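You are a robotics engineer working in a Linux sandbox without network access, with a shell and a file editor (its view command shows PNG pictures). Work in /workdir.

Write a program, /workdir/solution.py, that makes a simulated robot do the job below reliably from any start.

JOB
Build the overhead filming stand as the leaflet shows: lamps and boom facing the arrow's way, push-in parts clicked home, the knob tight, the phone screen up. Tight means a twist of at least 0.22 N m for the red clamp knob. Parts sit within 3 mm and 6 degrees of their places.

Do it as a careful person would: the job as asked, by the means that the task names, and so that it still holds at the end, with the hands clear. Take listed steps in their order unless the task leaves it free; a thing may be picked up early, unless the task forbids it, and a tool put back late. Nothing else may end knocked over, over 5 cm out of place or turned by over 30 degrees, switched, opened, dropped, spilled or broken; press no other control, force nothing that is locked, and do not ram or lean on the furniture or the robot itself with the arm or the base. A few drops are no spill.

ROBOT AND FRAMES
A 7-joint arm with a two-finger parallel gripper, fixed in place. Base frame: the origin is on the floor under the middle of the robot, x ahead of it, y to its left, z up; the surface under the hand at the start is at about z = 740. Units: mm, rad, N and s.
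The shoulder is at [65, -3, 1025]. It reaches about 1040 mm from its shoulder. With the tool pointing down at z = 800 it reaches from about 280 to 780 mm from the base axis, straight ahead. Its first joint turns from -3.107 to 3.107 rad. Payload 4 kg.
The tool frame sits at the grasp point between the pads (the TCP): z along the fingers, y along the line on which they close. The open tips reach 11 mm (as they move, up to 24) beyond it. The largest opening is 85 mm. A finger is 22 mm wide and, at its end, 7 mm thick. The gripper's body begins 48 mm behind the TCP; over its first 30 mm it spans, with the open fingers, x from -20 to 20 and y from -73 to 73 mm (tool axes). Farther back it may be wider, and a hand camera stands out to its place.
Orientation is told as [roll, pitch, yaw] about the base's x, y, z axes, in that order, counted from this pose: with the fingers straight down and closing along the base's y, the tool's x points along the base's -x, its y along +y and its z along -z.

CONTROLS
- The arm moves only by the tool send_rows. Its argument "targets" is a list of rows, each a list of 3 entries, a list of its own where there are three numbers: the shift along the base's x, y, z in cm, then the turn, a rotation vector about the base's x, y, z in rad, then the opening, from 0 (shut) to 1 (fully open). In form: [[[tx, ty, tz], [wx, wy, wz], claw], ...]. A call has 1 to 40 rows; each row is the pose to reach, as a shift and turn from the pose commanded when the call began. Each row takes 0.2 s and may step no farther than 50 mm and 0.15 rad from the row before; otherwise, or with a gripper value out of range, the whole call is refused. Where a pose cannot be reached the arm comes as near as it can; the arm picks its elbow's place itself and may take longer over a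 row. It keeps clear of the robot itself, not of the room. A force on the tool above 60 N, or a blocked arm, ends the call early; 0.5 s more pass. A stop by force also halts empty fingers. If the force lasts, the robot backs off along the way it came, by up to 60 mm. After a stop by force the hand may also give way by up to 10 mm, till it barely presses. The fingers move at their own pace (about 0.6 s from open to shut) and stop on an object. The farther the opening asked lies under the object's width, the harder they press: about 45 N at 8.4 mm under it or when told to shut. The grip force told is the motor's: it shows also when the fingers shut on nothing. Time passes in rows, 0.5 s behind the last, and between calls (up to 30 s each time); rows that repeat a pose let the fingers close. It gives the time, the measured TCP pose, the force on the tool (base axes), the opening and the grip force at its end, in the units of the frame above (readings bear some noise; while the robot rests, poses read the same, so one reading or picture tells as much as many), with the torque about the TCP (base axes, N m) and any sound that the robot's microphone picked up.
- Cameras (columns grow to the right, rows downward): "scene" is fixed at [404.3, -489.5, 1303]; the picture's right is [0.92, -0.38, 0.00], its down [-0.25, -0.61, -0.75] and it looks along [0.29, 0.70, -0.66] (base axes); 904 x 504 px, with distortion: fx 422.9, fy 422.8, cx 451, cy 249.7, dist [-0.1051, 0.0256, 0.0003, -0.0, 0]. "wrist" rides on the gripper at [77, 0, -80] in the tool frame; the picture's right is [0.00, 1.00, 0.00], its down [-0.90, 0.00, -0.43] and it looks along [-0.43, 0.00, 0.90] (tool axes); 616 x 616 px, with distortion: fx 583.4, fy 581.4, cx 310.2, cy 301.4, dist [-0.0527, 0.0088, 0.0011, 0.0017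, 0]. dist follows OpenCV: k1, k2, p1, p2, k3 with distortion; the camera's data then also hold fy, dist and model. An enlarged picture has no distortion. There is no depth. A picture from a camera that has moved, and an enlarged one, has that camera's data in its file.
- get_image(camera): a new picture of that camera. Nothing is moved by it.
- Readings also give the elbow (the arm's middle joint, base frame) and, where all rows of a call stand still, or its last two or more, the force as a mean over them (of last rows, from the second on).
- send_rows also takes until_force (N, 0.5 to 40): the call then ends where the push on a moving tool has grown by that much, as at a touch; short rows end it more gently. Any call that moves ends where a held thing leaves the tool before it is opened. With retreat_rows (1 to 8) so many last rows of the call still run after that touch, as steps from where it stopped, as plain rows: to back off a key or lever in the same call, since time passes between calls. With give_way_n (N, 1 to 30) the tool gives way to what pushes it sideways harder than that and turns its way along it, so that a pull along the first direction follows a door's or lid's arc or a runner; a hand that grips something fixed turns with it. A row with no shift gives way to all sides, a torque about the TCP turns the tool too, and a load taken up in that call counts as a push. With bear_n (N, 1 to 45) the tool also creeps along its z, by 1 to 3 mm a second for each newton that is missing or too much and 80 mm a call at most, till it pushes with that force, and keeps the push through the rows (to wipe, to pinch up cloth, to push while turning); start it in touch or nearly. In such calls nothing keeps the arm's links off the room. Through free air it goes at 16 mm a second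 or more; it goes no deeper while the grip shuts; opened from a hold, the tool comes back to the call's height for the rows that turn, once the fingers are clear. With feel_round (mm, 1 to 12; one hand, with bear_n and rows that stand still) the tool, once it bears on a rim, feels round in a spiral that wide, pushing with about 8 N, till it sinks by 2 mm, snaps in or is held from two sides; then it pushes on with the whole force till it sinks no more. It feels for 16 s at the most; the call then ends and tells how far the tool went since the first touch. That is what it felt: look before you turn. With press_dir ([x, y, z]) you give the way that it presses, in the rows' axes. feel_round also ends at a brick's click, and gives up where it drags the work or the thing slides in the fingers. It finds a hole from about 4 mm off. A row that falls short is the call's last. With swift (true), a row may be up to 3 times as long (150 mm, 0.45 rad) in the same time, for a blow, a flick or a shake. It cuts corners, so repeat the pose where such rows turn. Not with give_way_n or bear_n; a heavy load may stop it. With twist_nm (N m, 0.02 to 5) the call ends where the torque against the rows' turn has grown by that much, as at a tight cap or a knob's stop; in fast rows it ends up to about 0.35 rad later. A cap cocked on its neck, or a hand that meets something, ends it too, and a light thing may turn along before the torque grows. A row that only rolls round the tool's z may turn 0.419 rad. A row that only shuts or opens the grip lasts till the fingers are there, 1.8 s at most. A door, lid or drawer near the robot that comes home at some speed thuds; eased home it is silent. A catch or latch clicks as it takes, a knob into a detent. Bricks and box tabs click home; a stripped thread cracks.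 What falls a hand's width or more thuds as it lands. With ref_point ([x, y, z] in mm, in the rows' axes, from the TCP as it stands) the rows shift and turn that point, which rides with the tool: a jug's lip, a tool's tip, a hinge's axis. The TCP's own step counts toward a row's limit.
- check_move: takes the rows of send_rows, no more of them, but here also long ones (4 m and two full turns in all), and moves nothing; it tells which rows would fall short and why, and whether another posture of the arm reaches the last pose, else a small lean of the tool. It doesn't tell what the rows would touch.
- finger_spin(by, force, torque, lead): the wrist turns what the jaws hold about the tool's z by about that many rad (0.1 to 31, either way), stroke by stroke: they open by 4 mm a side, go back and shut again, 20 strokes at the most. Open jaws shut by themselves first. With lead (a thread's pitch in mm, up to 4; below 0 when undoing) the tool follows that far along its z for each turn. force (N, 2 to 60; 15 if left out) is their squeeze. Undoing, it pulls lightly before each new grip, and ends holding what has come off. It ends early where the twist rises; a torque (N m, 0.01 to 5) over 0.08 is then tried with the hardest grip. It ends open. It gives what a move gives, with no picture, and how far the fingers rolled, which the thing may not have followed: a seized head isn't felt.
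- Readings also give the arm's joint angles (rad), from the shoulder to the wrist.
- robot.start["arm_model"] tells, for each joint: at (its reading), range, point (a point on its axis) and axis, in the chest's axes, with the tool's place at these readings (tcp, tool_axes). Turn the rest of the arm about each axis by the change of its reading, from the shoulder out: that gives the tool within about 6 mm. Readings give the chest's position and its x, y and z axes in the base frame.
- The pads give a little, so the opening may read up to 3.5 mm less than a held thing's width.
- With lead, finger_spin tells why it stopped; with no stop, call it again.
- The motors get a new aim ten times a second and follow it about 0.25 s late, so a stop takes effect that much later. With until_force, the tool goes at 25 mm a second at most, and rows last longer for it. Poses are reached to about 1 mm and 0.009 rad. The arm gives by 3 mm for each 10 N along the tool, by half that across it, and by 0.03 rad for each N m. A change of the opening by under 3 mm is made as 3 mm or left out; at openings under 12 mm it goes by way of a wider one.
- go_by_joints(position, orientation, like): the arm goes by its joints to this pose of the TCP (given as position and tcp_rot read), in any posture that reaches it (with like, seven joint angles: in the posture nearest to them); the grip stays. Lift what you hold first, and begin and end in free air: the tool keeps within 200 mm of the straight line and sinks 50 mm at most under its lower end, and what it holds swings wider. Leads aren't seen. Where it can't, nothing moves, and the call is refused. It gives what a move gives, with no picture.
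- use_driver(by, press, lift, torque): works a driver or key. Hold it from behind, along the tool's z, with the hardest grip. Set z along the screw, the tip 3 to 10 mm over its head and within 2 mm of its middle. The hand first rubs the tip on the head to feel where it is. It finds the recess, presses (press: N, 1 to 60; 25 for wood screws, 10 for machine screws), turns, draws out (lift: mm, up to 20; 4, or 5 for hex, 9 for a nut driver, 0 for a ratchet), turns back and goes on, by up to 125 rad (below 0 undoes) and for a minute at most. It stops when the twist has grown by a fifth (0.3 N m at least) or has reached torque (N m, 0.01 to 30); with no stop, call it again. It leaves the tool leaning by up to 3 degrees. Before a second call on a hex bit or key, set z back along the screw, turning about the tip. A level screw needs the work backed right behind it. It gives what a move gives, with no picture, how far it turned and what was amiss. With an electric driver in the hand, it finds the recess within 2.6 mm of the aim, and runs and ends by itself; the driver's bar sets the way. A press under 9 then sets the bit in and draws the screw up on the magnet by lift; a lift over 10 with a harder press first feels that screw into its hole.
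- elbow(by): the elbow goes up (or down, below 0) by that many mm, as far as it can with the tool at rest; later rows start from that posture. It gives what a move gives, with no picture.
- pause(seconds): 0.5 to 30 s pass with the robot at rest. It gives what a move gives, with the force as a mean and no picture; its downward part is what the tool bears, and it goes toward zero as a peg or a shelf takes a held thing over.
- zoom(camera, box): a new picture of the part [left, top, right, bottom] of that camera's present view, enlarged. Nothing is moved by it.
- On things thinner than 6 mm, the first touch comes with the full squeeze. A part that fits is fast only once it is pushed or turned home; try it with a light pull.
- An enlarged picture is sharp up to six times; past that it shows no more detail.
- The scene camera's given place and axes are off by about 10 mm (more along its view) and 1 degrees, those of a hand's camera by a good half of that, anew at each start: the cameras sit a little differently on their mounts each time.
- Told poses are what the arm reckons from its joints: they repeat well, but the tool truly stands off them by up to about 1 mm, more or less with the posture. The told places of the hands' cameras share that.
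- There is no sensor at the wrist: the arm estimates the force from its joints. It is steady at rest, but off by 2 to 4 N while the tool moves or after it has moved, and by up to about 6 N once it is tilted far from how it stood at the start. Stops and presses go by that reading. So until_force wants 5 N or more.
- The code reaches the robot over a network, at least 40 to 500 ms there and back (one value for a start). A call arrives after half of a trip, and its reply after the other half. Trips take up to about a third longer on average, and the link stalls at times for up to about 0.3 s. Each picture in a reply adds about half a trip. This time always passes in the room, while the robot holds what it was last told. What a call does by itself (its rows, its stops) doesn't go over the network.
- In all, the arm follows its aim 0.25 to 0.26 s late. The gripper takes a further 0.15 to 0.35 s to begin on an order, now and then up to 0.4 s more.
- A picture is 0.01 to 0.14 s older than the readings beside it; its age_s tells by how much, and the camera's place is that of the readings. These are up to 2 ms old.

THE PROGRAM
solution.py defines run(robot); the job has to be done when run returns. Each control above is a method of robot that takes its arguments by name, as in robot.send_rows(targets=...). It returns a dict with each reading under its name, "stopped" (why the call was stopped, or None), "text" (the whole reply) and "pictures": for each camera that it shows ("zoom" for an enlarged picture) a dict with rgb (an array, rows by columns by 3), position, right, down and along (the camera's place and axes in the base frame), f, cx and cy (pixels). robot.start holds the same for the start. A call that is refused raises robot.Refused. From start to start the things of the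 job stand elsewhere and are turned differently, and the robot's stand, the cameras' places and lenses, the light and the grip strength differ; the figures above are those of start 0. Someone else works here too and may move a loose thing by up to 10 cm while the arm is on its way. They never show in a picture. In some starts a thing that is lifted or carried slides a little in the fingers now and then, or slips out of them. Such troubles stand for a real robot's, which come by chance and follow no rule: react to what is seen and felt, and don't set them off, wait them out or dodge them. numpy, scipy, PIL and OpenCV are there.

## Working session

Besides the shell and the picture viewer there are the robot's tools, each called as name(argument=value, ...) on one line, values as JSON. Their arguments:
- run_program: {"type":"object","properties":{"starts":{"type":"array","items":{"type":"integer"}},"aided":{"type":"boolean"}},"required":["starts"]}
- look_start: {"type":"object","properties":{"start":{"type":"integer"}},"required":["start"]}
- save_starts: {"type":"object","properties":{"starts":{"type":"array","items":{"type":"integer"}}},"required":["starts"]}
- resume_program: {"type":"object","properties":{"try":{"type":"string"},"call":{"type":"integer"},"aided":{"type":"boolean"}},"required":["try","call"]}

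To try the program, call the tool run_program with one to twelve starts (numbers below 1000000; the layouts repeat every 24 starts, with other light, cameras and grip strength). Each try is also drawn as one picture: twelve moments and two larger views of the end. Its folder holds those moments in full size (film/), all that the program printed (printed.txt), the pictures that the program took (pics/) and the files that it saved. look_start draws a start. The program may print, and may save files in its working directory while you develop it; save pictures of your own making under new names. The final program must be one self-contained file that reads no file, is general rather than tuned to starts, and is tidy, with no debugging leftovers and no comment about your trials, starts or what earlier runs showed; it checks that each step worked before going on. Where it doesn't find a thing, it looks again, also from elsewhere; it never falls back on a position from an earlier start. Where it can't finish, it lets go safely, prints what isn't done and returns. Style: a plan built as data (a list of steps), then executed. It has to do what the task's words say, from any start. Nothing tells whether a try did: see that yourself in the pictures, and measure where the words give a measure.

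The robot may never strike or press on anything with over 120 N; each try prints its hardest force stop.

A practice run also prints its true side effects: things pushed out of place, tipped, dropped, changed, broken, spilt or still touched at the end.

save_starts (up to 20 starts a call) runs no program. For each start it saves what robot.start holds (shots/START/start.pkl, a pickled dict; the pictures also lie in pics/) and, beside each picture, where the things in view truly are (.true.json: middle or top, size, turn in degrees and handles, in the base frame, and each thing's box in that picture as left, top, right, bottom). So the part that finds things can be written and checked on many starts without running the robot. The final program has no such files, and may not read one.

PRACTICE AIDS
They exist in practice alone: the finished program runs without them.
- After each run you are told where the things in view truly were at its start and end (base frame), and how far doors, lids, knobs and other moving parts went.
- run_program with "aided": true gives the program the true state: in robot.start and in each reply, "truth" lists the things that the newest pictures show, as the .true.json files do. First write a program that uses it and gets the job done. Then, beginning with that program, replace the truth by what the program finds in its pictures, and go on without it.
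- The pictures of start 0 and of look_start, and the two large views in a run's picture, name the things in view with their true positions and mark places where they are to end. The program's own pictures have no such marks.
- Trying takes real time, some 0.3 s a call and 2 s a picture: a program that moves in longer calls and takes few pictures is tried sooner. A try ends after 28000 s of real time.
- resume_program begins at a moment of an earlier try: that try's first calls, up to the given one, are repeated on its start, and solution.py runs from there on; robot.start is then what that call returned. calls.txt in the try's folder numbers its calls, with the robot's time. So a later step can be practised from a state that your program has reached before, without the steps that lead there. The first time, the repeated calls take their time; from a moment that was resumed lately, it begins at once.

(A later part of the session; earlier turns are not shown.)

```bash
cd /workdir; cat src/a_head.py src/b_solids.py src/c_models.py
```

```text
"""Builds the overhead filming stand.

The parts are found by fitting models of them to the edges in the wrist camera's pictures.
Each step of PLAN picks one part, measures how it sits in the fingers, fits it and checks it.
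Units are mm, rad and N; poses are 4 x 4 matrices in the base frame unless said otherwise.
"""
import itertools
from dataclasses import dataclass, field
from functools import cache

import cv2
import numpy as np
from scipy.optimize import least_squares
from scipy.spatial.transform import Rotation

PI = np.pi
UP = np.array([0.0, 0.0, 1.0])


class Trouble(Exception):
    """An attempt went wrong; the step may be tried again."""


# ---------------------------------------------------------------- poses

def pose(shift=(0, 0, 0), turn=(0, 0, 0)):
    T = np.eye(4)
    T[:3, :3] = cv2.Rodrigues(np.array(turn, float))[0]
    T[:3, 3] = shift
    return T


def spin(angle):
    return pose(turn=(0, 0, angle))


def inverse(T):
    out = np.eye(4)
    out[:3, :3] = T[:3, :3].T
    out[:3, 3] = -T[:3, :3].T @ T[:3, 3]
    return out


def apply(T, points):
    return np.asarray(points, float) @ T[:3, :3].T + T[:3, 3]


def shifted(T, shift):
    return pose(shift) @ T


def turned(T, turn, about):
    """T turned by a rotation vector about a point."""
    return pose(about, turn) @ shifted(T, -np.asarray(about, float))


def turn_between(A, B):
    """The rotation vector that takes the axes of A to those of B."""
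    return Rotation.from_matrix(B[:3, :3] @ A[:3, :3].T).as_rotvec()


def unit(v):
    return v / np.maximum(np.linalg.norm(v, axis=-1, keepdims=True), 1e-12)


def length(v):
    return float(np.linalg.norm(v))


def swing(a, b):
    """The smallest rotation vector that takes direction a to direction b."""
    axis = np.cross(a, b)
    return unit(axis) * np.arctan2(length(axis), np.dot(a, b))


def heading(v):
    return float(np.arctan2(v[1], v[0]))


def wrap(angle):
    return (angle + PI) % (2 * PI) - PI


# ---------------------------------------------------------------- solids

def rect(a, b, radius=0.0):
    corners = np.array([[1, 1], [-1, 1], [-1, -1], [1, -1]]) * [a / 2 - radius, b / 2 - radius]
    if not radius:
        return corners
    arcs = [(k + np.linspace(0, 1, 5)) * PI / 2 for k in range(4)]
    return np.vstack([c + radius * np.c_[np.cos(t), np.sin(t)] for c, t in zip(corners, arcs)])


def disc(diameter, sides=32):
    t = np.arange(sides) * 2 * PI / sides
    return diameter / 2 * np.c_[np.cos(t), np.sin(t)]


class Solid:
    """An outline drawn up through levels (z, or z and an inset), less its holes."""

    def __init__(self, outline, levels, at=(0, 0), colour=None, holes=()):
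        outline = np.array(outline, float)
        half = np.abs(outline).max(0)
        levels = [level if isinstance(level, tuple) else (level, 0) for level in levels]
        rings = np.array([np.c_[outline * (1 - inset / half) + at, np.full(len(outline), z)]
                          for z, inset in levels])
        ahead = np.roll(rings, -1, axis=1)
        sides = unit(np.cross(ahead[:-1] - rings[:-1], rings[1:] - rings[:-1]))
        caps = np.tile(UP, (1, len(outline), 1))
        normals = np.concatenate([-caps, sides, caps])
        level_edges = rings, ahead, normals[:-1], normals[1:]
        rising_edges = rings[:-1], rings[1:], np.roll(sides, 1, axis=1), sides
        self.edges = [np.vstack([a.reshape(-1, 3), b.reshape(-1, 3)])
                      for a, b in zip(level_edges, rising_edges)]
        self.corners = rings.reshape(-1, 3)
        self.normals = np.vstack([sides.reshape(-1, 3), -UP, UP])
        self.offsets = (self.corners @ self.normals.T).max(0)
        self.low, self.high = self.corners.min(0), self.corners.max(0)
        self.colour, self.holes = colour, holes

    def depth(self, points):
        """How far points lie inside the material (below 0: outside)."""
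        depth = (self.offsets - points @ self.normals.T).min(-1)
        for hole in self.holes:
            depth = np.minimum(depth, (points @ hole.normals[:-2].T - hole.offsets[:-2]).max(-1))
        return depth

    def span(self, eye, points):
        """Where each line of sight enters and leaves the hull, in shares of its length."""
        rate = (points - eye) @ self.normals.T
        rate[np.abs(rate) < 1e-9] = 1e-9
        share = (self.offsets - self.normals @ eye) / rate
        return (np.where(rate < 0, share, 0).max(1).clip(0, 1),
                np.where(rate > 0, share, 1).min(1).clip(0, 1))

    def blocks(self, eye, points):
        """The share of each line of sight that runs through material."""
        enter, leave = self.span(eye, points)
        share = np.maximum(leave - enter, 0)
        for hole in self.holes:
            a, b = hole.span(eye, points)
            share -= np.maximum(np.minimum(b, leave) - np.maximum(a, enter), 0)
        return share

    def surface(self, step):
        """Points on the hull, about one step apart, with their normals."""
        middle, half = self.corners.mean(0), (self.high - self.low) / 2
        ticks = [(np.arange(n) + 0.5) / n * 2 - 1 for n in np.ceil(2 * half / step).astype(int)]
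        rays = [np.array(list(itertools.product(*(ticks[:k] + [[-1, 1]] + ticks[k + 1:])))) * half
                for k in range(3)]
        rays = np.vstack(rays) + self.low + half - middle
        reach = (rays @ self.normals.T) / (self.offsets - self.normals @ middle)
        return middle + rays / reach.max(1)[:, None], self.normals[reach.argmax(1)]


class Shape:
    """A rigid thing made of solids, with samples of its edges and of its coloured faces."""

    def __init__(self, solids, step=2.0):
        self.solids, self.step = solids, step
        self.corners = np.vstack([s.corners for s in solids])
        self.low, self.high = self.corners.min(0), self.corners.max(0)
        self.middle = (self.low + self.high) / 2
        self.radius = length(self.high - self.low) / 2
        self.balls = np.array([[*(s.low + s.high) / 2, length(s.high - s.low) / 2] for s in solids])
        self.sample_edges(step)
        self.sample_faces(2 * step)

    def holds(self, points):
        return np.any([s.depth(points) > 0 for s in self.solids], axis=0)

    def sample_edges(self, step):
        every = [s for solid in self.solids for s in (solid, *solid.holes)]
        a, b, left, right = (np.vstack(c) for c in zip(*(s.edges for s in every)))
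        size = np.linalg.norm(b - a, axis=1)
        count = np.ceil(size / step).astype(int)
        edge = np.repeat(np.arange(len(a)), count)
        share = np.concatenate([(np.arange(n) + 0.5) / n for n in count])
        points = a[edge] + (b - a)[edge] * share[:, None]
        along, left, right = unit(b - a)[edge], left[edge], right[edge]
        sharp = (left * right).sum(1) < 0.8
        across = np.cross(along, left)
        around = sum(self.holds(points + 0.1 * (np.cos(t) * left + np.sin(t) * across)).astype(int)
                     for t in (np.arange(12) + 0.5) * PI / 6)
        real = (around > 0) & (around < 12) & ((around != 6) | ~sharp)
        self.points, self.along, self.sharp = points[real], along[real], sharp[real]
        self.left, self.right, self.size = left[real], right[real], (size / count)[edge][real]

    def sample_faces(self, step):
        found = [s.surface(step) for s in self.solids]
        points, normals = (np.vstack(c) for c in zip(*found))
        colours = np.repeat([s.colour or "" for s in self.solids], [len(p) for p, _ in found])
        bare = self.holds(points - 0.05 * normals) & ~self.holds(points + 0.05 * normals)
        self.skin, self.skin_normals, self.skin_colours = points[bare], normals[bare], colours[bare]

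    def hides(self, eye, points):
        """Which points the shape hides from the eye, all in the shape's own frame."""
        hidden = np.zeros(len(points), bool)
        far = np.linalg.norm(points - eye, axis=1)
        balls = self.balls[:, :3] - eye
        ahead = (balls @ (points - eye).T / far).clip(0, far)
        passing = (balls ** 2).sum(1)[:, None] - 2 * ahead * (balls @ (points - eye).T / far) + ahead ** 2
        passing = passing < self.balls[:, 3:] ** 2
        for k in np.flatnonzero(passing.any(1)):
            near = passing[k] & ~hidden
            if near.any():
                hidden[near] = self.solids[k].blocks(eye, points[near]) * far[near] > 0.05
        return hidden

    def outline(self, eye):
        """The edge samples that show from the eye: sharp edges and the rims of round faces."""
        sight = eye - self.points
        rim = ((sight * self.left).sum(1) > 0) != ((sight * self.right).sum(1) > 0)
        index = np.flatnonzero(self.sharp | rim)
        return index[~self.hides(eye, self.points[index])]




def distances(points, shape, most):
    """About how far points, in a shape's frame, are from it, up to most (below 0: inside)."""
    far = np.full(len(points), float(most))
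    for box in (shape, *shape.solids):
        near = ((points > box.low - most) & (points < box.high + most)).all(1)
        if box is shape and not near.any():
            break
        if box is not shape and near.any():
            far[near] = np.minimum(far[near], -box.depth(points[near]))
    return far


def clearance(shape, T, others, most=25.0):
    """About the least distance from the shape to the other things, up to most (below 0: overlap)."""
    least = most
    for other, U in others:
        if length(apply(T, shape.middle) - apply(U, other.middle)) < shape.radius + other.radius + most:
            least = min(least, distances(apply(inverse(U) @ T, shape.points), other, most).min(),
                        distances(apply(inverse(T) @ U, other.points), shape, most).min())
    return least
# ---------------------------------------------------------------- the kit

def block(a, b, levels, at=(0, 0), colour=None, holes=()):
    return Solid(rect(a, b), levels, at, colour, holes)


def socket(outer, inner, levels, at, colour):
    return Solid(outer, levels, at, colour, [Solid(inner, levels, at)])


def foot_shape():
    """Origin under the plate's middle, x along the arrow. The whole stand is told in this frame."""
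    return Shape([
        Solid(rect(124, 124, 8), [0, 12], colour="blue"),
        socket(rect(34, 34), rect(20.3, 20.3), [12, 40], (8, 0), "blue"),
        socket(rect(20, 20), rect(10.3, 10.3), [12, 25], (44, 45), "blue"),
        socket(rect(20, 20), rect(10.3, 10.3), [12, 25], (44, -45), "blue"),
        socket(disc(20), disc(8.3), [12, 25], (-40, -43), "blue"),
        block(16, 8, [12, 12.3], (38, 0), "yellow"),
        Solid([[13, 0], [0, 11], [0, -11]], [12, 12.3], (46, 0), "yellow")])


def board_shape():
    """The parts board with its holders, in the foot's frame."""
    brackets = [block(a, b, [0, 5], (sx * (70 - a / 2), sy * (70 - b / 2)), "dark")
                for sx in (1, -1) for sy in (1, -1) for a, b in ((30, 8), (8, 30))]
    return Shape([
        block(700, 260, [-BOARD_THICKNESS, 0], (38, 20), "wood"), *brackets,
        socket(rect(22, 22), rect(9, 9), [0, 12], (-127, 10), "dark"),
        socket(rect(40, 40), rect(21, 21), [0, 24], (-127, 95), "dark"),
        socket(rect(24, 24), rect(11, 11), [0, 12], (-197, 95), "dark"),
        socket(rect(24, 24), rect(11, 11), [0, 12], (-262, 95), "dark"),
        socket(rect(38, 60), rect(31, 15), [0, 13], (223, -20), "dark"),
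        block(40, 96, [0, 9], (328, -20), "dark")], 5.0)


def microphone_shape():
    return Shape([
        Solid(disc(8, 16), [0, 12]),
        Solid(disc(15), [12, 55], colour="steel"),
        Solid(disc(24), [(55, 3.5), 61, 78, (81.5, 2.8), (84, 8)], colour="dark")], 1.5)


def lamp_shape():
    """The light faces along x."""
    head = [(64, 2.5), (64.7, 0.7), 66.5, 89.5, (91.3, 0.7), (92, 2.5)]
    return Shape([
        block(10, 10, [0, 12]),
        Solid(disc(16), [12, 64], colour="dark"),
        Solid(rect(22, 36, 2.6), head, colour="white"),
        block(0.4, 30, [67, 89], (11.2, 0), "yellow")], 1.5)


def column_shape():
    return Shape([
        block(20, 20, [(0, 0.8), 0.8, 133], colour="steel"),
        block(34, 34, [133, 141], colour="dark"),
        block(20, 20, [141, 156.5, (159, 1.6)], colour="steel"),
        Solid(disc(7.6, 16), [159, 166, (167.5, 1.2)])], 1.5)


def boom_shape():
    """Origin under the square hole; the slot lies along x, the pin behind."""
    holes = [block(20.3, 20.3, [0, 20]), block(30.3, 14.3, [0, 20], (104, 0))]
    return Shape([
        Solid(rect(222, 32, 6), [0, 20], (23, 0), "brown", holes),
        Solid(disc(8, 16), [20, 51, (54, 1.5)], (-68, 0))])


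def knob_shape():
    star = disc(42, 24)
    star[1::2] *= 39 / 42
    teeth = [Solid(star[[k - 1, k, k + 1]], [3, 14], colour="red") for k in range(0, 24, 2)]
    bore = [Solid(disc(8.5), [0, 14])]
    return Shape([Solid(star[1::2], [3, 14], colour="red", holes=bore), *teeth,
                  Solid(disc(34), [0, 3], colour="red", holes=bore)], 1.5)


def weight_shape():
    return Shape([socket(disc(38), disc(9), [0, 14], (0, 0), "grey")], 1.5)


def cradle_shape():
    solids = [block(30, 14, [0, 12]), block(40, 56, [12, 17], colour="yellow")]
    for sy in (1, -1):
        window = block(20, 17, [12, 17], (0, sy * 50))
        solids.append(block(67, 38.5, [12, 17], (0, sy * 47.25), "yellow", [window]))
        for sx in (1, -1):
            solids.append(block(2, 30.5, [17, 23.5], (sx * 32.5, sy * 51.25)))
            solids.append(block(17, 2, [17, 23.5], (sx * 21.5, sy * 65.5)))
    return Shape(solids)


def phone_shape():
    """The speaker's slit lies along y."""
    return Shape([
        Solid(rect(58, 124, 7.5), [0, 8], colour="red"),
        Solid(rect(53.5, 119.5, 5), [8, 8.2], colour="glass"),
        block(14, 1.6, [8.2, 8.4], (0, 56))])


BOARD_THICKNESS = 9.0
FOOT, BOARD = foot_shape(), board_shape()
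TABLE = Shape([block(1800, 700, [-40, -BOARD_THICKNESS], (38, 70))], 60.0)
LEAFLET = Shape([block(420, 305, [-3, 0], (0, 152.5))], 6.0)
LEAFLET_PLACE = pose((38, 197, -7), (PI / 3, 0, 0))
EASEL = Shape([block(420, 192, [-BOARD_THICKNESS, -6], (38, 293))], 8.0)
WALL = Shape([block(1800, 40, [-40, 900], (38, 450))], 60.0)
SHAPES = {"foot": FOOT, "microphone": microphone_shape(), "lamp": lamp_shape(), "column": column_shape(),
          "boom": boom_shape(), "knob": knob_shape(), "weight": weight_shape(),
          "cradle": cradle_shape(), "phone": phone_shape()}


# ---------------------------------------------------------------- the hand

OPEN = 85.0
WRIST = 310.0
CAMERA_PITCH = 0.4448
CAMERA = pose((77, 0, -80.9), (0, -CAMERA_PITCH, 0)) @ spin(PI / 2)
DOWN = pose(turn=(0, PI, 0))


def tip_reach(gap):
    """How far the finger tips stand out beyond the TCP at an opening."""
    return 11 + float(np.sqrt(57.1 ** 2 - (37.6 - (OPEN - gap) / 2) ** 2)) - 43


@cache
def finger_shape(gap):
    """The fingers at an opening in whole mm, in the tool's frame."""
    tip, half = tip_reach(gap), gap / 2
    solids = []
    for side in (1, -1):
        solids += [block(22, 7.5, [tip - 38, tip], (0, side * (half + 3.75))),
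                   block(22, 15, [tip - 42, tip - 22], (0, side * (half + 8))),
                   block(40, 31, [tip - 62, tip - 38], (0, side * (half + 16)))]
    return Shape(solids, 4.0)


@cache
def hand_shape(gap):
    """The fingers with their linkage, the gripper's body, the cameras and the wrist."""
    return Shape([
        *finger_shape(gap).solids, block(40, 2 * max(64, gap / 2 + 31), [-98, -48]),
        Solid(disc(84, 12), [-150, -66]), Solid(disc(100, 12), [-WRIST - 45, -140]),
        block(170, 46, [-125, -68], (17, 0)), block(45, 96, [-185, -130], (60, 0))], 7.0)
```

```bash
cd /workdir; cat src/d_view.py src/e_search.py src/e_search2.py
```

```text
# ---------------------------------------------------------------- pictures

def camera_pose(picture):
    T = np.eye(4)
    axes = np.array([picture["right"], picture["down"], picture["along"]], float).T
    T[:3, :3] = Rotation.from_matrix(axes).as_matrix()
    T[:3, 3] = picture["position"]
    return T


class View:
    """A picture without distortion, and the pose of the camera that took it."""

    def __init__(self, picture, mount=None, hand=()):
        self.K = np.array([[picture["f"], 0, picture["cx"]],
                           [0, picture.get("fy", picture["f"]), picture["cy"]], [0, 0, 1.0]])
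        self.rgb = np.ascontiguousarray(picture["rgb"], np.uint8)
        if "dist" in picture:
            self.rgb = cv2.undistort(self.rgb, self.K, np.array(picture["dist"], float))
        self.told = camera_pose(picture)
        self.mount = np.eye(4) if mount is None else mount
        self.hand = list(hand)
        self.tones = {}

    @property
    def pose(self):
        return self.told @ self.mount

    def project(self, points):
        """Pixels and depths of points."""
        local = apply(inverse(self.pose), points)
        depth = np.maximum(local[..., 2], 1e-3)
        return local[..., :2] / depth[..., None] * self.K.diagonal()[:2] + self.K[:2, 2], depth

    def covers(self, points, border=4):
        pixels, depth = self.project(points)
        size = np.array(self.rgb.shape[1::-1])
        return (depth > 20) & (pixels > border).all(-1) & (pixels < size - 1 - border).all(-1)

    def shows(self, points, others):
        """Which points are in the picture and not behind the hand or the other things."""
        seen = self.covers(points)
        for shape, T in [*self.hand, *others]:
            if seen.any():
                back = inverse(T)
                seen[seen] = ~shape.hides(apply(back, self.pose[:3, 3]), apply(back, points[seen]))
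        return seen

    def tone(self, blur):
        """The picture on a log scale, on which edges count alike in light and in shade."""
        if blur not in self.tones:
            self.tones = {blur: np.log(cv2.GaussianBlur(self.rgb.astype(np.float32), (0, 0), blur) + 25)}
        return self.tones[blur]


def lookup(image, pixels):
    pixels = np.ascontiguousarray(pixels, np.float32)
    return cv2.remap(image, pixels, None, cv2.INTER_LINEAR, borderMode=cv2.BORDER_REPLICATE)


# ---------------------------------------------------------------- fitting shapes to edges

FAINT_EDGE = 0.012
ANY = (-9, 9)
COLOURS = {  # ranges of red over green, green over blue, and green, on the log scale
    "red": ((0.3, 9), (-9, 0.25), ANY), "yellow": ((-0.1, 0.4), (0.3, 9), ANY),
    "brown": ((0.15, 0.5), (0.05, 0.5), ANY), "grey": ((-0.2, 0.22), (-9, 0.3), ANY),
    "white": ((-0.2, 0.22), (-9, 0.25), (4.5, 9)), "dark": (ANY, ANY, (0, 4.8)),
    "glass": ((-0.2, 0.2), ANY, ANY)}


def find_edges(view, points, along, reach):
    """Searches across each projected edge, up to reach mm, for the picture's edge.

    Gives the normals of the planes of sight, the offsets in mm and the edges' clearness.
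    """
    pixels, depth = view.project(points)
    tangent = unit(view.project(points + 0.1 * along)[0] - pixels)
    across = np.c_[-tangent[:, 1], tangent[:, 0]]
    scale = view.K[0, 0] / depth
    span = max(2.5, reach * float(np.median(scale)))
    stride = max(1.0, span / 14)
    steps = np.arange(-int(span / stride) - 2, int(span / stride) + 3) * stride
    image = view.tone(0.8 if stride < 1.5 else 1.6)
    line = pixels[:, None] + steps[:, None] * across[:, None]
    before, middle, after = (lookup(image, line + k * 1.5 * tangent[:, None]) for k in (-1, 0, 1))
    profile = (before + middle + after) / 3
    slope = np.linalg.norm(profile[:, 2:] - profile[:, :-2], axis=2) / 2
    aslant = np.linalg.norm(after - before, axis=2)[:, 2:-2] / 3 * stride
    a, b, c = slope[:, :-2], slope[:, 1:-1], slope[:, 2:]
    peak = (b >= a) & (b > c) & (aslant < 0.45 * b + 0.003)
    clear = peak * b ** 2 / (b ** 2 + (2 * FAINT_EDGE) ** 2) * (b > 0.7 * FAINT_EDGE)
    merit = clear * (b / b.max(1, keepdims=True).clip(1e-6)) ** 0.25 * np.exp(-(steps[2:-2] / span) ** 2)
    rows, best = np.arange(len(points)), merit.argmax(1)
    a, b, c = a[rows, best], b[rows, best], c[rows, best]
    between = ((a - c) / np.minimum(2 * (a - 2 * b + c), -1e-9)).clip(-0.5, 0.5)
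    offset = (steps[2:-2][best] + between * stride) / scale
    slant = ((pixels - view.K[:2, 2]) / view.K.diagonal()[:2] * across).sum(1)
    return np.c_[across, -slant] @ view.pose[:3, :3].T, offset, clear[rows, best]


def visible_edges(shape, T, view, others, most=500):
    """Points, directions and lengths, in the shape's frame, of its edges that a view shows."""
    eye = apply(inverse(T), view.pose[:3, 3])
    index = shape.outline(eye)
    index = index[view.shows(apply(T, shape.points[index]), others)]
    skip = len(index) // most + 1
    index = index[::skip]
    points, along = shape.points[index], shape.along[index]
    size = shape.size[index] * skip * np.linalg.norm(np.cross(along, unit(points - eye)), axis=1)
    return points, along, size


def edge_terms(view, T, edges, reach):
    """One view's part in a least-squares step: points, normals, offsets and weights."""
    points, along, size = edges
    points = apply(T, points)
    normals, offset, clear = find_edges(view, points, along @ T[:3, :3].T, reach)
    pixel = float(np.median(view.project(points)[1])) / view.K[0, 0]
    noise = max(0.35 * reach, 0.6 * pixel)
    return points, normals, offset, size * clear / (noise ** 2 + offset ** 2) / 8


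def slopes(points, normals, about):
    return np.c_[normals, np.cross(points - about, normals)]


def nudged(T, step, about):
    return shifted(turned(T, step[3:], about), step[:3])


def fit(shape, T, views, others=(), reaches=(5, 3, 2, 1.2, 0.7, 0.4), slack=None):
    """The pose near T that lays the shape's edges on those in the views.

    slack tells how far T may be off: along and about the three axes of a frame.
    """
    axes, spread = slack or (np.eye(3), (30, 30, 30, 0.7, 0.7, 0.7))
    scaled = np.kron(np.eye(2), axes) / spread
    prior = scaled @ scaled.T
    first = T
    for reach in reaches:
        sights = [(view, visible_edges(shape, T, view, others)) for view in views]
        for _ in range(3):
            about = apply(T, shape.middle)
            moved = np.r_[about - apply(first, shape.middle), turn_between(first, T)]
            A, b = prior.copy(), -prior @ moved
            for view, edges in sights:
                if len(edges[0]) > 5:
                    points, normals, offset, weight = edge_terms(view, T, edges, reach)
                    J = slopes(points, normals, about)
                    A += J.T @ (J * weight[:, None])
                    b += J.T @ (offset * weight)
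            T = nudged(T, np.linalg.solve(A, b), about)
    return T


def agreement(shape, T, views, others=(), tolerance=0.5):
    """The share of the shape's visible edges that the views bear out, and their length in mm."""
    good = total = 0.0
    for view in views:
        points, along, size = visible_edges(shape, T, view, others)
        if len(points) > 5:
            points = apply(T, points)
            _, offset, clear = find_edges(view, points, along @ T[:3, :3].T, 2 * tolerance)
            pixel = view.project(points)[1] / view.K[0, 0]
            good += (size * clear * np.exp(-offset ** 2 / (tolerance ** 2 + pixel ** 2))).sum()
            total += size.sum()
    return good / max(total, 1e-6), total


def colouring(shape, T, views, others=()):
    """The share of the shape's visible faces that have their colours in the views."""
    good = total = 1e-6
    for view in views:
        eye, points = apply(inverse(T), view.pose[:3, 3]), shape.skin + 0.1 * shape.skin_normals
        facing = (unit(eye - points) * shape.skin_normals).sum(1)
        index = np.flatnonzero((facing > 0.25) & np.isin(shape.skin_colours, list(COLOURS)))
        index = index[~shape.hides(eye, points[index]) & view.shows(apply(T, points[index]), others)]
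        if len(index):
            red, green, blue = lookup(view.tone(0.8), view.project(apply(T, points[index]))[0][None])[0].T
            tone = np.c_[red - green, green - blue, green]
            low, high = np.array([COLOURS[c] for c in shape.skin_colours[index]]).transpose(2, 0, 1)
            good += facing[index] @ ((tone > low) & (tone < high)).all(1)
            total += facing[index].sum()
    return good / total


def calibrate(shape, T, views, mount, others=(), reaches=(12, 9, 7, 5, 4, 3, 2, 1.5)):
    """Fits the shape's pose together with the camera's error on its mount (changed in place)."""
    prior = np.diag(1 / np.array([50, 50, 50, 0.5, 0.5, 0.5, 6, 6, 6, 0.02, 0.02, 0.02]) ** 2)
    for reach in reaches:
        sights = [(view, visible_edges(shape, T, view, others, 900)) for view in views]
        for _ in range(3):
            about = apply(T, shape.middle)
            A = prior.copy()
            b = -prior @ np.r_[np.zeros(6), mount[:3, 3], turn_between(np.eye(4), mount)]
            for view, edges in sights:
                if len(edges[0]) > 5:
                    points, normals, offset, weight = edge_terms(view, T, edges, reach)
                    local = apply(inverse(view.pose), points), normals @ view.pose[:3, :3]
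                    J = np.c_[slopes(points, normals, about), -slopes(*local, 0)]
                    weight *= 30 / max(weight.sum(), 30)
                    A += J.T @ (J * weight[:, None])
                    b += J.T @ (offset * weight)
            step = np.linalg.solve(A, b)
            T = nudged(T, step[:6], about)
            mount[:] = mount @ pose(step[6:9], step[9:])
    return T


def guess_mount(poses, views, mount):
    """One pose and the camera's error on its mount (changed in place) from the poses fitted in single views."""
    sightings = [inverse(view.pose) @ T for T, view in zip(poses, views)]

    def errors(x):
        T = poses[0] @ pose(x[:3], x[3:6])
        offs = [inverse(T) @ view.told @ pose(x[6:9], x[9:]) @ seen for view, seen in zip(views, sightings)]
        return np.concatenate([x[6:9] / 10, x[9:] / 0.02,
                               *(np.r_[D[:3, 3], 100 * turn_between(np.eye(4), D)] for D in offs)])

    x = least_squares(errors, np.zeros(12), loss="soft_l1").x
    mount[:] = pose(x[6:9], x[9:])
    return poses[0] @ pose(x[:3], x[3:6])


# ---------------------------------------------------------------- finding the foot

TABLE_HEIGHT = 740.0
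WARMTH = {"wood": 0.45, "blue": -0.5, "yellow": 1.3, "dark": 0.0}


def spot_foot(view, middle, radius, cell, yaws, extent):
    """The foot's rough pose and its merit, by matching warm and cold colours on the table's plane.

    extent is the half size of the piece of board round the foot that is matched.
    """
    height = TABLE_HEIGHT + BOARD_THICKNESS
    ticks = np.arange(-radius - extent, radius + extent, cell)
    ground = np.stack([*np.meshgrid(ticks, ticks), np.zeros((len(ticks),) * 2)], -1) + [*middle[:2], height + 8]
    tone = view.tone(1.6)
    warmth = lookup(tone[..., 0] - tone[..., 2], view.project(ground)[0]).clip(-0.8, 1.2)
    seen = view.covers(ground)
    if not seen.any():
        return np.eye(4), 0.0
    warmth[~seen] = np.median(warmth[seen])
    side = int(extent / cell)
    best = np.eye(4), 0.0
    for yaw in yaws:
        pattern = np.zeros((2 * side + 1,) * 2, np.float32)
        for solid in (*BOARD.solids, *FOOT.solids):
            hull = cv2.convexHull(np.int32(16 * (apply(spin(yaw), solid.corners)[:, :2] / cell + side)))
            cv2.fillConvexPoly(pattern, hull, WARMTH[solid.colour], shift=4)
        pattern -= cv2.blur(pattern, (side // 2 * 2 + 1,) * 2)
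        merit = cv2.matchTemplate(warmth, pattern - pattern.mean(), cv2.TM_CCORR) / (pattern ** 2).sum()
        row, column = np.unravel_index(merit.argmax(), merit.shape)
        if merit[row, column] > best[1]:
            best = pose([*ground[row + side, column + side, :2], height], (0, 0, yaw)), float(merit[row, column])
    return best


def fit_foot(view, guess, radius):
    """The foot's pose in one view and its agreement, from a rough guess."""
    yaws = heading(guess[:3, 0]) + np.radians(np.arange(-9, 10, 3))
    rough = spot_foot(view, guess[:3, 3], radius, 1.5, yaws, 90)[0]
    fits = [fit(FOOT, shifted(rough, (rough[:3, 3] - view.pose[:3, 3]) * farther), [view],
                reaches=(8, 6, 4, 3, 2, 1.2, 0.7)) for farther in (0, 0.025, -0.025)]
    return max(((T, agreement(FOOT, T, [view])[0]) for T in fits), key=lambda found: found[1])




# ---------------------------------------------------------------- finding the parts

FOLDS = {"microphone": 0, "lamp": 1, "column": 4, "boom": 1, "knob": 0, "weight": 0, "cradle": 2, "phone": 2}
DIRECTIONS = 8
TILE = 96.0


def sphere(count):
    z, t = 1 - (2 * np.arange(count) + 1) / count, np.arange(count) * PI * (3 - 5 ** 0.5)
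    return np.c_[np.sqrt(1 - z ** 2) * np.cos(t), np.sqrt(1 - z ** 2) * np.sin(t), z]


SIGHTS = sphere(160)


@cache
def sketches(kind, count=48):
    """Evenly spread points, with their directions, on a part's outline as seen from each of SIGHTS."""
    shape, found = SHAPES[kind], []
    for sight in SIGHTS:
        index = shape.outline(shape.middle + 450 * sight)
        run = np.cumsum(shape.size[index] * np.linalg.norm(np.cross(shape.along[index], sight), axis=1))
        index = index[np.searchsorted(run, (np.arange(count) + 0.5) / count * run[-1])]
        found.append([shape.points[index] - shape.middle, shape.along[index]])
    return np.float32(found)


def turns_at_rest(kind, tilts, grain):
    """Rotations of a part at the given tilts, so close together that its rim moves by about grain."""
    shape, folds = SHAPES[kind], FOLDS[kind]
    girth = np.linalg.norm(shape.corners[:, :2] - shape.middle[:2], axis=1).max()
    turns = []
    for tilt in tilts:
        flat = abs(np.sin(tilt)) < 0.01
        yaws = 1 if flat else int(np.ceil(2 * PI * shape.radius * abs(np.sin(tilt)) / grain))
        rolls = int(np.ceil(2 * PI * girth / grain / folds)) if folds else 1
        rolls = 4 // folds if folds and abs(np.cos(tilt)) < 0.01 else rolls
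        turns += [spin(2 * PI * i / yaws) @ pose(turn=(0, tilt, 0)) @ spin(2 * PI * k / rolls / max(folds, 1))
                  for i in range(yaws) for k in range(rolls)]
    return np.array(turns)[:, :3, :3]


def edge_maps(view, known, blur):
    """How much each pixel speaks for an edge in each direction, leaving out those of known things."""
    tone = view.tone(0.8)
    dx, dy = (cv2.Sobel(tone, cv2.CV_32F, k, 1 - k, scale=1 / 8) for k in (1, 0))
    xx, yy, xy = (cv2.blur((a * b).sum(2), (3, 3)) for a, b in ((dx, dx), (dy, dy), (dx, dy)))
    strength = np.hypot(xx - yy, 2 * xy)
    clear, angle = strength / (strength + (4 * FAINT_EDGE) ** 2), np.arctan2(2 * xy, xx - yy)
    unknown = np.ones(clear.shape, np.uint8)
    for shape, T in known:
        points, along, size = visible_edges(shape, T, view, (), 9000)
        ends = [view.project(apply(T, points + k * along * shape.step / 2))[0] for k in (-1, 1)]
        cv2.polylines(unknown, list(np.int32(np.stack(ends, 1).round())), False, 0, 5)
    free = np.ones(clear.shape, np.uint8)
    for shape, T in view.hand:
        for solid in shape.solids:
            corners = view.project(apply(T, solid.corners))[0].clip(-9000, 9000)
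            cv2.fillConvexPoly(free, cv2.convexHull(np.int32(corners)), 0)
    free = cv2.erode(free, np.ones((9, 9)))
    maps = []
    for k in range(DIRECTIONS):
        response = clear * unknown * free * np.cos(angle - 2 * PI * k / DIRECTIONS).clip(0) ** 2
        response = cv2.GaussianBlur(cv2.dilate(response, np.ones((blur, blur))), (0, 0), blur / 3)
        response = (response - 0.6 * cv2.blur(response, (41, 41)) - 0.15) * free
        maps.append(np.pad(response, ((1, 1), (0, 0))))
    return np.float32(np.vstack(maps))


def votes(kind, turns, lifts, places, view, maps):
    """One view's votes for a part's middle at each lift over each place, with the matching turn."""
    sight = unit(view.pose[:3, 3] - places.mean(0) - lifts[:, None] * UP)
    nearest = (np.einsum("rji,rj->ri", turns, sight) @ SIGHTS.T).argmax(1)
    points, along = np.einsum("rij,rkmj->krmi", turns, sketches(kind)[nearest])
    points = (points + lifts[:, None, None] * UP).reshape(-1, 3)
    ends = [view.project(places.mean(0) + points + k * along.reshape(-1, 3))[0] for k in (0, 1)]
    right, down = (ends[1] - ends[0]).T
    direction = np.round(np.arctan2(right, -down) / PI * DIRECTIONS) % DIRECTIONS
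    lens = view.K @ view.pose[:3, :3].T
    a, b = np.float32(points @ lens.T).T[:, :, None], np.float32((places - view.pose[:3, 3]) @ lens.T).T
    depth, rows = np.maximum(a[2] + b[2], 1), view.rgb.shape[0]
    u, v = (a[0] + b[0]) / depth, ((a[1] + b[1]) / depth).clip(-1, rows)
    v += np.float32(1 + direction * (rows + 2))[:, None]
    return cv2.remap(maps, u, v, cv2.INTER_NEAREST).reshape(len(turns), -1, len(places)).mean(1)


def guesses(kind, tilts, tiles, views, maps, ground, cell):
    """Rough poses of a part at rest on the tiles, the best first."""
    shape = SHAPES[kind]
    turns = turns_at_rest(kind, tilts, 1.5 * cell)
    lifts = -((shape.corners - shape.middle) @ turns[:, 2].T).min(0)
    ticks = np.arange(cell / 2, TILE, cell) - TILE / 2
    grid = np.array([(x, y, 0) for x in ticks for y in ticks])
    found = []
    for tile in tiles:
        places = tile + grid
        places[:, 2] = ground(places)
        watching = [(view, m) for view, m in zip(views, maps) if view.covers(places[::7] + 30 * UP).any()]
        for first in range(0, len(turns), 100):
            some = slice(first, first + 100)
            total = sum((votes(kind, turns[some], lifts[some], places, view, m) for view, m in watching),
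                        np.zeros((len(turns[some]), len(places))))
            for index in np.argsort(-total, axis=None)[:30]:
                r, p = np.unravel_index(index, total.shape)
                T = pose(places[p] + lifts[some][r] * UP)
                T[:3, :3] = turns[some][r]
                found.append((total[r, p], T @ pose(-shape.middle)))
    return [T for _, T in sorted(found, key=lambda guess: -guess[0])]
```

```bash
cd /workdir; cat src/f_arm.py src/g_bench.py src/h_plan.py
```

```text
# ---------------------------------------------------------------- the arm

UPPER_ARM, FOREARM = 420.8, 314.4
LONGEST_REACH, SHORTEST_REACH = 726.0, 300.0
WRIST_BEND = 1.98


def tool_pose(reading):
    T = pose(reading["position"])
    T[:3, :3] = Rotation.from_euler("xyz", reading["tcp_rot"]).as_matrix() @ DOWN[:3, :3]
    return T


def lean_and_yaw(T):
    """The tool's turn as a lean of its z from straight down, after a turn about the vertical."""
    lean = swing(-UP, T[:3, 2])
    return lean, heading(-(pose(turn=-lean) @ T)[:3, 0])


def leaning(position, lean, yaw):
    return pose(position, lean) @ spin(yaw) @ DOWN


def between(A, B, extra_turns=0, step=40.0, turn=0.13):
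    """Poses from A (left out) to B. The way bends round the robot, and may add full turns of yaw."""
    (lean_a, yaw_a), (lean_b, yaw_b) = lean_and_yaw(A), lean_and_yaw(B)
    a, b = A[:3, 3], B[:3, 3]
    yaw = wrap(yaw_b - yaw_a) + 2 * PI * extra_turns
    sweep = wrap(heading(b) - heading(a))
    sweep *= abs(sweep) > 0.3
    end = apply(spin(-sweep), b)
    count = int(max((length(end - a) + abs(sweep) * 800) / step, (abs(yaw) + length(lean_b - lean_a)) / turn)) + 1
    return [leaning(apply(spin(u * sweep), a + u * (end - a)), lean_a + u * (lean_b - lean_a), yaw_a + u * yaw)
            for u in np.arange(1, count + 1) / count]


class Arm:
    """The robot's controls, in terms of tool poses."""

    def __init__(self, robot):
        self.robot = robot
        self.reading = robot.start
        self.aim = tool_pose(robot.start)
        self.opening = OPEN
        self.mount = np.eye(4)
        self.lens = View(robot.start["pictures"]["wrist"])
        chest = np.array(robot.start["chest position"], float)
        self.shoulder = chest + np.array(robot.start["arm_model"]["point"][0]) * [1, 1, 0]

    @property
    def tool(self):
        return tool_pose(self.reading)

    @property
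    def gap(self):
        return self.reading["finger_gap"]

    def posture(self, T):
        """Wrist, elbow and spare reach in mm for a tool pose, with the elbow straight up."""
        wrist = T[:3, 3] - WRIST * T[:3, 2]
        far = length(wrist - self.shoulder)
        out = (wrist - self.shoulder) / far
        along = min((far ** 2 + UPPER_ARM ** 2 - FOREARM ** 2) / (2 * far), UPPER_ARM)
        elbow = self.shoulder + along * out + np.sqrt(UPPER_ARM ** 2 - along ** 2) * unit(UP - out[2] * out)
        bend = np.arccos(np.clip(unit(wrist - elbow) @ T[:3, 2], -1, 1))
        return wrist, elbow, min(LONGEST_REACH - far, far - SHORTEST_REACH, (WRIST_BEND - bend) * 150)

    def spare(self, T):
        return self.posture(T)[2]

    def roll(self, T):
        """About the last joint's angle at a tool pose."""
        wrist, elbow, _ = self.posture(T)
        side = unit(np.cross(UP, wrist - self.shoulder))
        side = pose(turn=swing(unit(wrist - elbow), T[:3, 2]))[:3, :3] @ side
        return np.arctan2(side @ T[:3, 0], -side @ T[:3, 1])

    def rows(self, poses, start):
        rows, last = [], np.zeros(3)
        for T in poses:
            turn = turn_between(start, T)
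            last = min((turn + 2 * PI * k * unit(turn) for k in (0, -1, 1)), key=lambda w: length(w - last))
            rows.append([((T[:3, 3] - start[:3, 3]) / 10).tolist(), last.tolist(), self.opening / OPEN])
        return rows

    def call(self, control, **arguments):
        self.reading = getattr(self.robot, control)(**arguments)
        self.aim = self.tool
        return self.reading

    def send(self, poses, **options):
        self.call("send_rows", targets=self.rows(poses, self.aim), **options)
        if not self.reading["stopped"] and length(self.tool[:3, 3] - poses[-1][:3, 3]) < 3:
            self.aim = poses[-1]
        return self.reading

    def follow(self, poses):
        """Moves through free air."""
        poses = [*poses, poses[-1]]
        for first in range(0, len(poses), 20):
            if self.send(poses[first:first + 20])["stopped"]:
                raise Trouble(f"a move was stopped: {self.reading['stopped']}")
        if length(self.tool[:3, 3] - poses[-1][:3, 3]) > 4 or length(turn_between(self.tool, poses[-1])) > 0.04:
            raise Trouble("the arm fell short of a pose")

    def line(self, goal, step=20.0, **options):
        """Moves straight to a pose, and gives the reason if it is stopped."""
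        poses = between(self.aim, goal, step=step, turn=0.08)
        return self.send([*poses, goal], **options)["stopped"]

    def grip(self, opening):
        self.opening = min(opening, OPEN)
        self.send([self.aim] * 2)

    def turns_to(self, poses):
        """How many full turns must be added to a way to keep the last joint in its range."""
        angles = self.reading["joint angles"]
        now = angles[6] + wrap(self.roll(self.aim) - angles[6])
        end = now + np.unwrap([self.roll(T) for T in (self.aim, *poses)])[-1] - self.roll(self.aim)
        return -int(np.round(end / (2 * PI)))

    def view(self, picture):
        """A picture from the wrist camera. Its pose tells the tool's more finely than the readings do."""
        self.aim = camera_pose(picture) @ inverse(CAMERA)
        return View(picture, self.mount, [(finger_shape(round(self.gap)), self.aim)])

    def look(self, points=None, margin=8.0):
        """A picture from the wrist camera, enlarged to the points if any are given."""
        if points is None:
            return self.view(self.robot.get_image(camera="wrist")["pictures"]["wrist"])
        self.lens.told, self.lens.mount = self.aim @ CAMERA, self.mount
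        pixels, depth = self.lens.project(points)
        size = np.array(self.lens.rgb.shape[1::-1])
        low, high = pixels.min(0).clip(0, size), pixels.max(0).clip(0, size)
        half = (high - low).max() / 2 + margin * self.lens.K[0, 0] / np.median(depth)
        half = np.clip(half, size.min() / 11, size.min() / 2)
        middle = ((low + high) / 2).clip(half, size - half)
        box = [int(v) for v in np.r_[middle - half, middle + half]]
        return self.view(self.robot.zoom(camera="wrist", box=box)["pictures"]["zoom"])


def viewing(target, distance, bearing, slant):
    """The tool pose from which the camera looks at a point along a bearing, slant off the vertical."""
    T = spin(bearing) @ pose(turn=(0, CAMERA_PITCH - slant, 0)) @ DOWN
    sight = apply(spin(bearing), (np.sin(slant), 0, -np.cos(slant)))
    return shifted(T, target - distance * sight - T[:3, :3] @ CAMERA[:3, 3])




# ---------------------------------------------------------------- what is on the bench

KIT = ("cradle", "boom", "phone", "knob", "weight", "weight", "lamp", "lamp", "column", "microphone")
RESTS = ([0], [PI / 2, PI], np.radians([12, 24, 36, 48, 60, 72, 81, 99]))
LEAST_MERIT = 0.42


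@dataclass(eq=False)
class Part:
    kind: str
    pose: np.ndarray = None
    fitted: bool = False

    @property
    def shape(self):
        return SHAPES[self.kind]

    @property
    def middle(self):
        return apply(self.pose, self.shape.middle)


def merit(shape, T, views, others, least_length):
    """How well the views bear out a pose: above LEAST_MERIT the thing is there."""
    share, seen = agreement(shape, T, views, others)
    return share * min(1.0, seen / least_length) * min(1.0, colouring(shape, T, views, others) / 0.7)


class Bench:
    """The foot, the leaflet and the parts, as last seen."""

    def __init__(self, foot):
        self.board = foot
        self.leaflet = foot @ LEAFLET_PLACE
        self.parts = [Part("foot", foot, True), *(Part(kind) for kind in KIT)]

    def others(self, *but):
        return [(part.shape, part.pose) for part in self.parts if part.pose is not None and part not in but]

    def things(self, *but):
        return [(BOARD, self.board), (LEAFLET, self.leaflet), *self.others(*but)]

    def obstacles(self, *but):
        easel = self.leaflet @ inverse(LEAFLET_PLACE)
        return [*self.things(*but), (TABLE, self.board), (WALL, self.board), (EASEL, easel)]

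    def loose(self, *but):
        """The things that a touch could knock over or push away."""
        loose = [(part.shape, part.pose) for part in self.parts
                 if part.pose is not None and not part.fitted and part not in but]
        return [(LEAFLET, self.leaflet), *loose]

    def missing(self):
        return [part for part in self.parts if part.pose is None]

    def over(self, points, shape, margin=0):
        local = apply(inverse(self.board), points)[:, :2]
        return ((local > shape.low[:2] - margin) & (local < shape.high[:2] + margin)).all(1)

    def ground(self, points):
        return self.board[2, 3] - BOARD_THICKNESS * ~self.over(points, BOARD)

    def fit_leaflet(self, views):
        self.leaflet = fit(LEAFLET, self.leaflet, views, self.others(), (25, 18, 12, 8, 5, 3, 2, 1),
                           (np.eye(3), (30, 30, 0.1, 0.0005, 0.0005, 0.1)))

    def refit(self, part, guess, views, reaches, slack=None):
        """A part's pose near a guess, and its merit. A lamp's front is told by its colour."""
        shape, others = part.shape, self.things(part)
        views = [view for view in views if view.covers(apply(guess, shape.corners)).any()]
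        T = fit(shape, guess, views, others, reaches, slack)
        if part.kind == "lamp":
            T = max((T, T @ spin(PI)), key=lambda U: colouring(shape, U, views, others))
        return T, merit(shape, T, views, others, 3 * shape.radius * min(2, len(views) or 1))

    def settle(self, part, guess, views):
        """Like refit for a part at rest, but also tries the poses round about, as parallel edges can catch a fit."""
        def fitted(T, reaches):
            T, worth = self.refit(part, T, views, reaches)
            return T, worth * self.possible(part, T, 7)

        best = fitted(guess, (5, 3, 2, 1.2, 0.8))
        hops = np.diag([3, 3, 7, 0.2, 0.2, 0.2]) * np.r_[np.ones(3), np.full(3, min(1, 30 / part.shape.radius))]
        for hop in (*hops, *-hops):
            T = nudged(best[0], hop, apply(best[0], part.shape.middle))
            best = max(best, fitted(T, (3, 1.5, 0.8)), key=lambda found: found[1])
        return best

    def search(self, views, rests=RESTS):
        """Looks in the views for the parts whose places are not known: upright first, then lying, then leaning."""
        ticks = np.arange(-1100, 1100, TILE)
        tiles = np.array([(x, y, self.board[2, 3]) for x in ticks for y in ticks])
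        tiles = tiles[(sum(view.covers(tiles, -60) for view in views) >= 2) & self.over(tiles, TABLE, TILE / 2)]
        for tilts in rests:
            maps, cell = [], 4 if len(tilts) < 3 else 6
            for part in self.missing():
                maps = maps or [edge_maps(view, self.things(), cell + 1) for view in views]
                rough = guesses(part.kind, tilts, tiles, views, maps, self.ground, cell)
                part.pose = self.best_fit(part, rough, views, 6 + 2 * len(tilts))

    def best_fit(self, part, rough, views, tries):
        """The best of the first few distinct guesses once they are fitted, if it is good enough."""
        shape, fits = part.shape, []
        ends = np.array([[0, 0, 0], [0, 0, shape.high[2]], [shape.high[0] * (part.kind == "boom"), 0, 0]])
        marks = np.array([apply(T, ends).ravel() for T in rough])
        left = np.ones(len(rough), bool)
        for _ in range(20 * tries):
            if len(fits) == tries or not left.any():
                break
            first = left.argmax()
            possible = self.possible(part, rough[first], 11)
            left &= np.abs(marks - marks[first]).max(1) > (12 if possible else 5)
            if possible:
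                T, worth = self.refit(part, rough[first], views, (5, 3, 2, 1.2, 0.8))
                fits.append((T, worth * self.possible(part, T, 7)))
        T, worth = max(fits, key=lambda found: found[1], default=(None, 0))
        if worth < 0.7 * LEAST_MERIT:
            return None
        T, worth = self.settle(part, T, views)
        return T if worth > LEAST_MERIT else None

    def possible(self, part, T, slack):
        """Whether a part could rest at a pose: borne under its middle, and not inside another thing."""
        points, middle = apply(T, part.shape.skin), apply(T, part.shape.middle)
        if any(length(middle - apply(U, shape.middle)) < 12 for shape, U in self.others(part)):
            return False
        far = np.min([distances(apply(inverse(U), points), shape, slack) for shape, U in self.obstacles(part)], 0)
        touching = np.float32(points[far < slack, :2])
        return (len(touching) > 2 and far.min() > -slack
                and cv2.pointPolygonTest(cv2.convexHull(touching), tuple(middle[:2]), True) > -12)


# ---------------------------------------------------------------- choosing grasps and ways

def round_about(count, first=0.0):
    return tuple(first + 2 * PI * k / count for k in range(count))


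@dataclass(frozen=True)
class Hold:
    """A way to take a part: the pads close on width mm at centre, with their tips bite mm beyond it.

    The tool may stand at one of the yaws, lean about the line of closing by up to
    most_tilt, and stay higher by one of the rises.
    """
    centre: tuple
    width: float
    bite: float
    yaws: tuple
    most_tilt: float = 0.0
    rises: tuple = (0,)
    cost: float = 0.0

    def grip(self, yaw, tilt):
        """The tool's pose in the part's frame."""
        return (pose(self.centre) @ spin(yaw) @ pose(turn=(0, tilt, 0)) @ DOWN
                @ pose((0, 0, self.bite - tip_reach(self.width))))


LENGTHWISE, CROSSWISE = round_about(2), round_about(2, PI / 2)
HOLDS = {
    "microphone": [Hold((0, 0, 70), 24, 10, round_about(24), 1.8, (0, 4, 7))],
    "lamp": [Hold((0, 0, 78), 36, 10, LENGTHWISE, 1.8, (0, 4, 7)),
             Hold((0, 0, 78), 22.4, 10, CROSSWISE, 1.8, (0, 4, 7))],
    "column": [Hold((0, 0, 137), 34, 12, round_about(4), 1.8, (0, 4))],
    "boom": [Hold((0, 0, 10), 32, 7, LENGTHWISE, 0.5, (0, 3))],
    "knob": [Hold((0, 0, 8), 40.6, 5.5, round_about(12, PI / 12))],
    "weight": [Hold((0, 0, 7), 38, 4.5, round_about(24), 0.0, (0, 2))],
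    "cradle": [Hold((0, 0, 14.5), 40, 6, CROSSWISE, 0.0, (0, 2.5))],
    "phone": [Hold((0, 0, 4), 58, 6.5, CROSSWISE, 0.0, (0, 2.5))],
}
BACK_OFF, LIFT, HOVER = 65.0, 30.0, 40.0


@dataclass
class Grasp:
    """The tool's pose in a part's frame, the openings to go with it, and where the part is to go."""
    hold: Hold
    grip: np.ndarray
    opening: float = OPEN
    seat: np.ndarray = None
    cost: float = 0.0


def backed(T, by):
    return T @ pose((0, 0, -by))


def shortfall(value, wanted):
    """A cost that is 0 from the wanted value up, 1 at nothing, and without end below."""
    return np.inf if value < 0 else max(0.0, 1 - value / wanted) ** 2


class Planner:
    """Finds tool poses that the arm reaches and that keep the hand clear."""

    def __init__(self, arm, bench):
        self.arm, self.bench = arm, bench

    def strain(self, poses):
        """The cost of being near the end of the arm's reach or of the wrist's turn."""
        spare = min(self.arm.spare(T) for T in poses)
        return shortfall(spare, 20) + 0.3 * shortfall(PI - abs(self.arm.roll(poses[0])), 0.3)

    def crowding(self, poses, gap, part):
        """The cost of the hand's nearness to things other than the part."""
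        hand = hand_shape(round(gap))
        fixed = min(clearance(hand, T, self.bench.obstacles(part), 2) for T in poses)
        if fixed < 0.5:
            return np.inf
        return 2 * shortfall(min(clearance(hand, T, self.bench.loose(part), 18) for T in poses) - 2, 16)

    def candidates(self, part):
        rise = part.pose[2, :3]
        for hold in HOLDS[part.kind]:
            tilts = np.arange(-20, 21) * 0.09
            for yaw, tilt, up in itertools.product(hold.yaws, tilts[np.abs(tilts) <= hold.most_tilt], hold.rises):
                grip = hold.grip(yaw, tilt)
                grip = shifted(grip, up * (rise - (rise @ grip[:3, 1]) * grip[:3, 1]))
                tool = part.pose @ grip
                if tool[2, 2] < -0.25:
                    head_in_view = 0.3 < -tilt < 1.1
                    cost = hold.cost + abs(tilt) + 0.3 * (1 + tool[2, 2]) + 0.06 * up + 0.3 * head_in_view
                    yield Grasp(hold, grip, cost=cost + self.strain([tool, backed(tool, BACK_OFF), shifted(tool, LIFT * UP)]))

    def taking(self, part, grasp):
        """The cost of the room at the part, with the best opening for it."""
        tool, best = part.pose @ grasp.grip, (np.inf, OPEN)
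        way = [backed(tool, back) for back in np.linspace(0, BACK_OFF, 4)]
        for side, cost in ((10, 0.0), (6, 0.15), (3.5, 0.5)):
            gap = min(OPEN, grasp.hold.width + 2 * side)
            if cost < best[0] and all(clearance(hand_shape(round(gap)), T, [(part.shape, part.pose)], 3) > 2.5 for T in way):
                best = min(best, (cost + self.crowding(way, gap, part), gap))
        return best[0] + self.crowding([tool, shifted(tool, LIFT * UP)], grasp.hold.width, part), best[1]

    def placing(self, part, grasp, seats, depth, sink):
        """The cost of the best of the seats for a grasp, and that seat."""
        ways = [[shifted(seat @ grasp.grip, up * UP) for up in (sink, depth + HOVER)] for seat in seats]
        ways = [[*way, backed(way[0], BACK_OFF)] for way in ways]
        strains = [self.strain(way) + 0.01 * length(turn_between(part.pose, seat)) for way, seat in zip(ways, seats)]
        best = np.inf, None
        for k in np.argsort(strains):
            if strains[k] < best[0]:
                cost = strains[k] + self.crowding(ways[k], grasp.hold.width + 10, part)
                cost += self.crowding(ways[k][:1], grasp.hold.width, part)
                best = (cost, seats[k]) if cost < best[0] else best
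        return best

    def grasp(self, part, seats, depth, sink=0.0):
        """The best grasp that takes the part where it is and brings it to one of the seats, or None."""
        best = Grasp(None, None, cost=np.inf)
        for grasp in sorted(self.candidates(part), key=lambda grasp: grasp.cost):
            if grasp.cost >= best.cost:
                break
            cost, grasp.opening = self.taking(part, grasp)
            grasp.cost += cost
            if grasp.cost < best.cost:
                cost, grasp.seat = self.placing(part, grasp, seats, depth, sink)
                grasp.cost += cost
                best = grasp if grasp.cost < best.cost else best
        return best if best.hold else None

    def vantage(self, target, distance, aside, slant, but=None):
        """A pose with a free view of the target, as near as may be to the wanted bearing and slant."""
        changes = itertools.product(np.arange(-8, 9) * 0.25, np.arange(-8, 8) * 0.08, (0, 50))
        for turn, tip, farther in sorted(changes, key=lambda c: abs(c[0]) + 2.5 * abs(c[1]) + c[2] / 150):
            T = viewing(target, distance + farther, heading(target) + aside + turn, slant + tip)
            if self.arm.spare(T) > 10 and clearance(hand_shape(round(OPEN)), T, self.bench.obstacles(), 35) >= 35:
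                eye = apply(T, CAMERA[:3, 3])
                above = target + 25 * unit(eye - target)
                if not any(shape.hides(apply(inverse(U), eye), apply(inverse(U), [above]))[0]
                           for shape, U in self.bench.things(but) if but):
                    return T
        raise Trouble("no place to look from")

    def raised(self, T, height):
        """T at a height, drawn in or out as far as the arm's reach asks."""
        out = unit(T[:3, 3] * [1, 1, 0])
        poses = (shifted(T, max(0, height - T[2, 3]) * UP + by * out) for by in sorted(range(-300, 200, 15), key=abs))
        return next((U for U in poses if self.arm.spare(U) > min(8, self.arm.spare(T) - 1)), None)

    def route(self, goal, part=None, grip=None):
        """Poses that take the hand, and the part in it, to the goal: up, across and down."""
        start, hand = self.arm.aim, hand_shape(round(self.arm.gap))
        obstacles = self.bench.obstacles(part)

        def room(T):
            held = clearance(part.shape, T @ inverse(grip), obstacles) if part else 25
            return min(held, clearance(hand, T, obstacles))

        best = np.inf, None
        lowest = max(start[2, 3], goal[2, 3])
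        for height in (0, *np.arange(lowest, max(lowest + 1, 1260), 40)):
            a, b = self.raised(start, height), self.raised(goal, height)
            if a is None or b is None or height / 2000 > best[0]:
                continue
            up, down = between(start, a, step=30), between(b, goal, step=30)
            across = between(a, b, self.arm.turns_to([*up, *between(a, b), *down]))
            poses = [*up, *across, b, *down]
            if min(self.arm.spare(T) for T in poses) > -3:
                cost = max(height, lowest) / 2000 + 2 * shortfall(min(room(T) for T in across), 25)
                cost += shortfall(min(room(T) for T in (*up, *down)), 12)
                best = (cost, poses) if cost < best[0] else best
        if best[1] is None:
            raise Trouble("no free way")
        return best[1]
```

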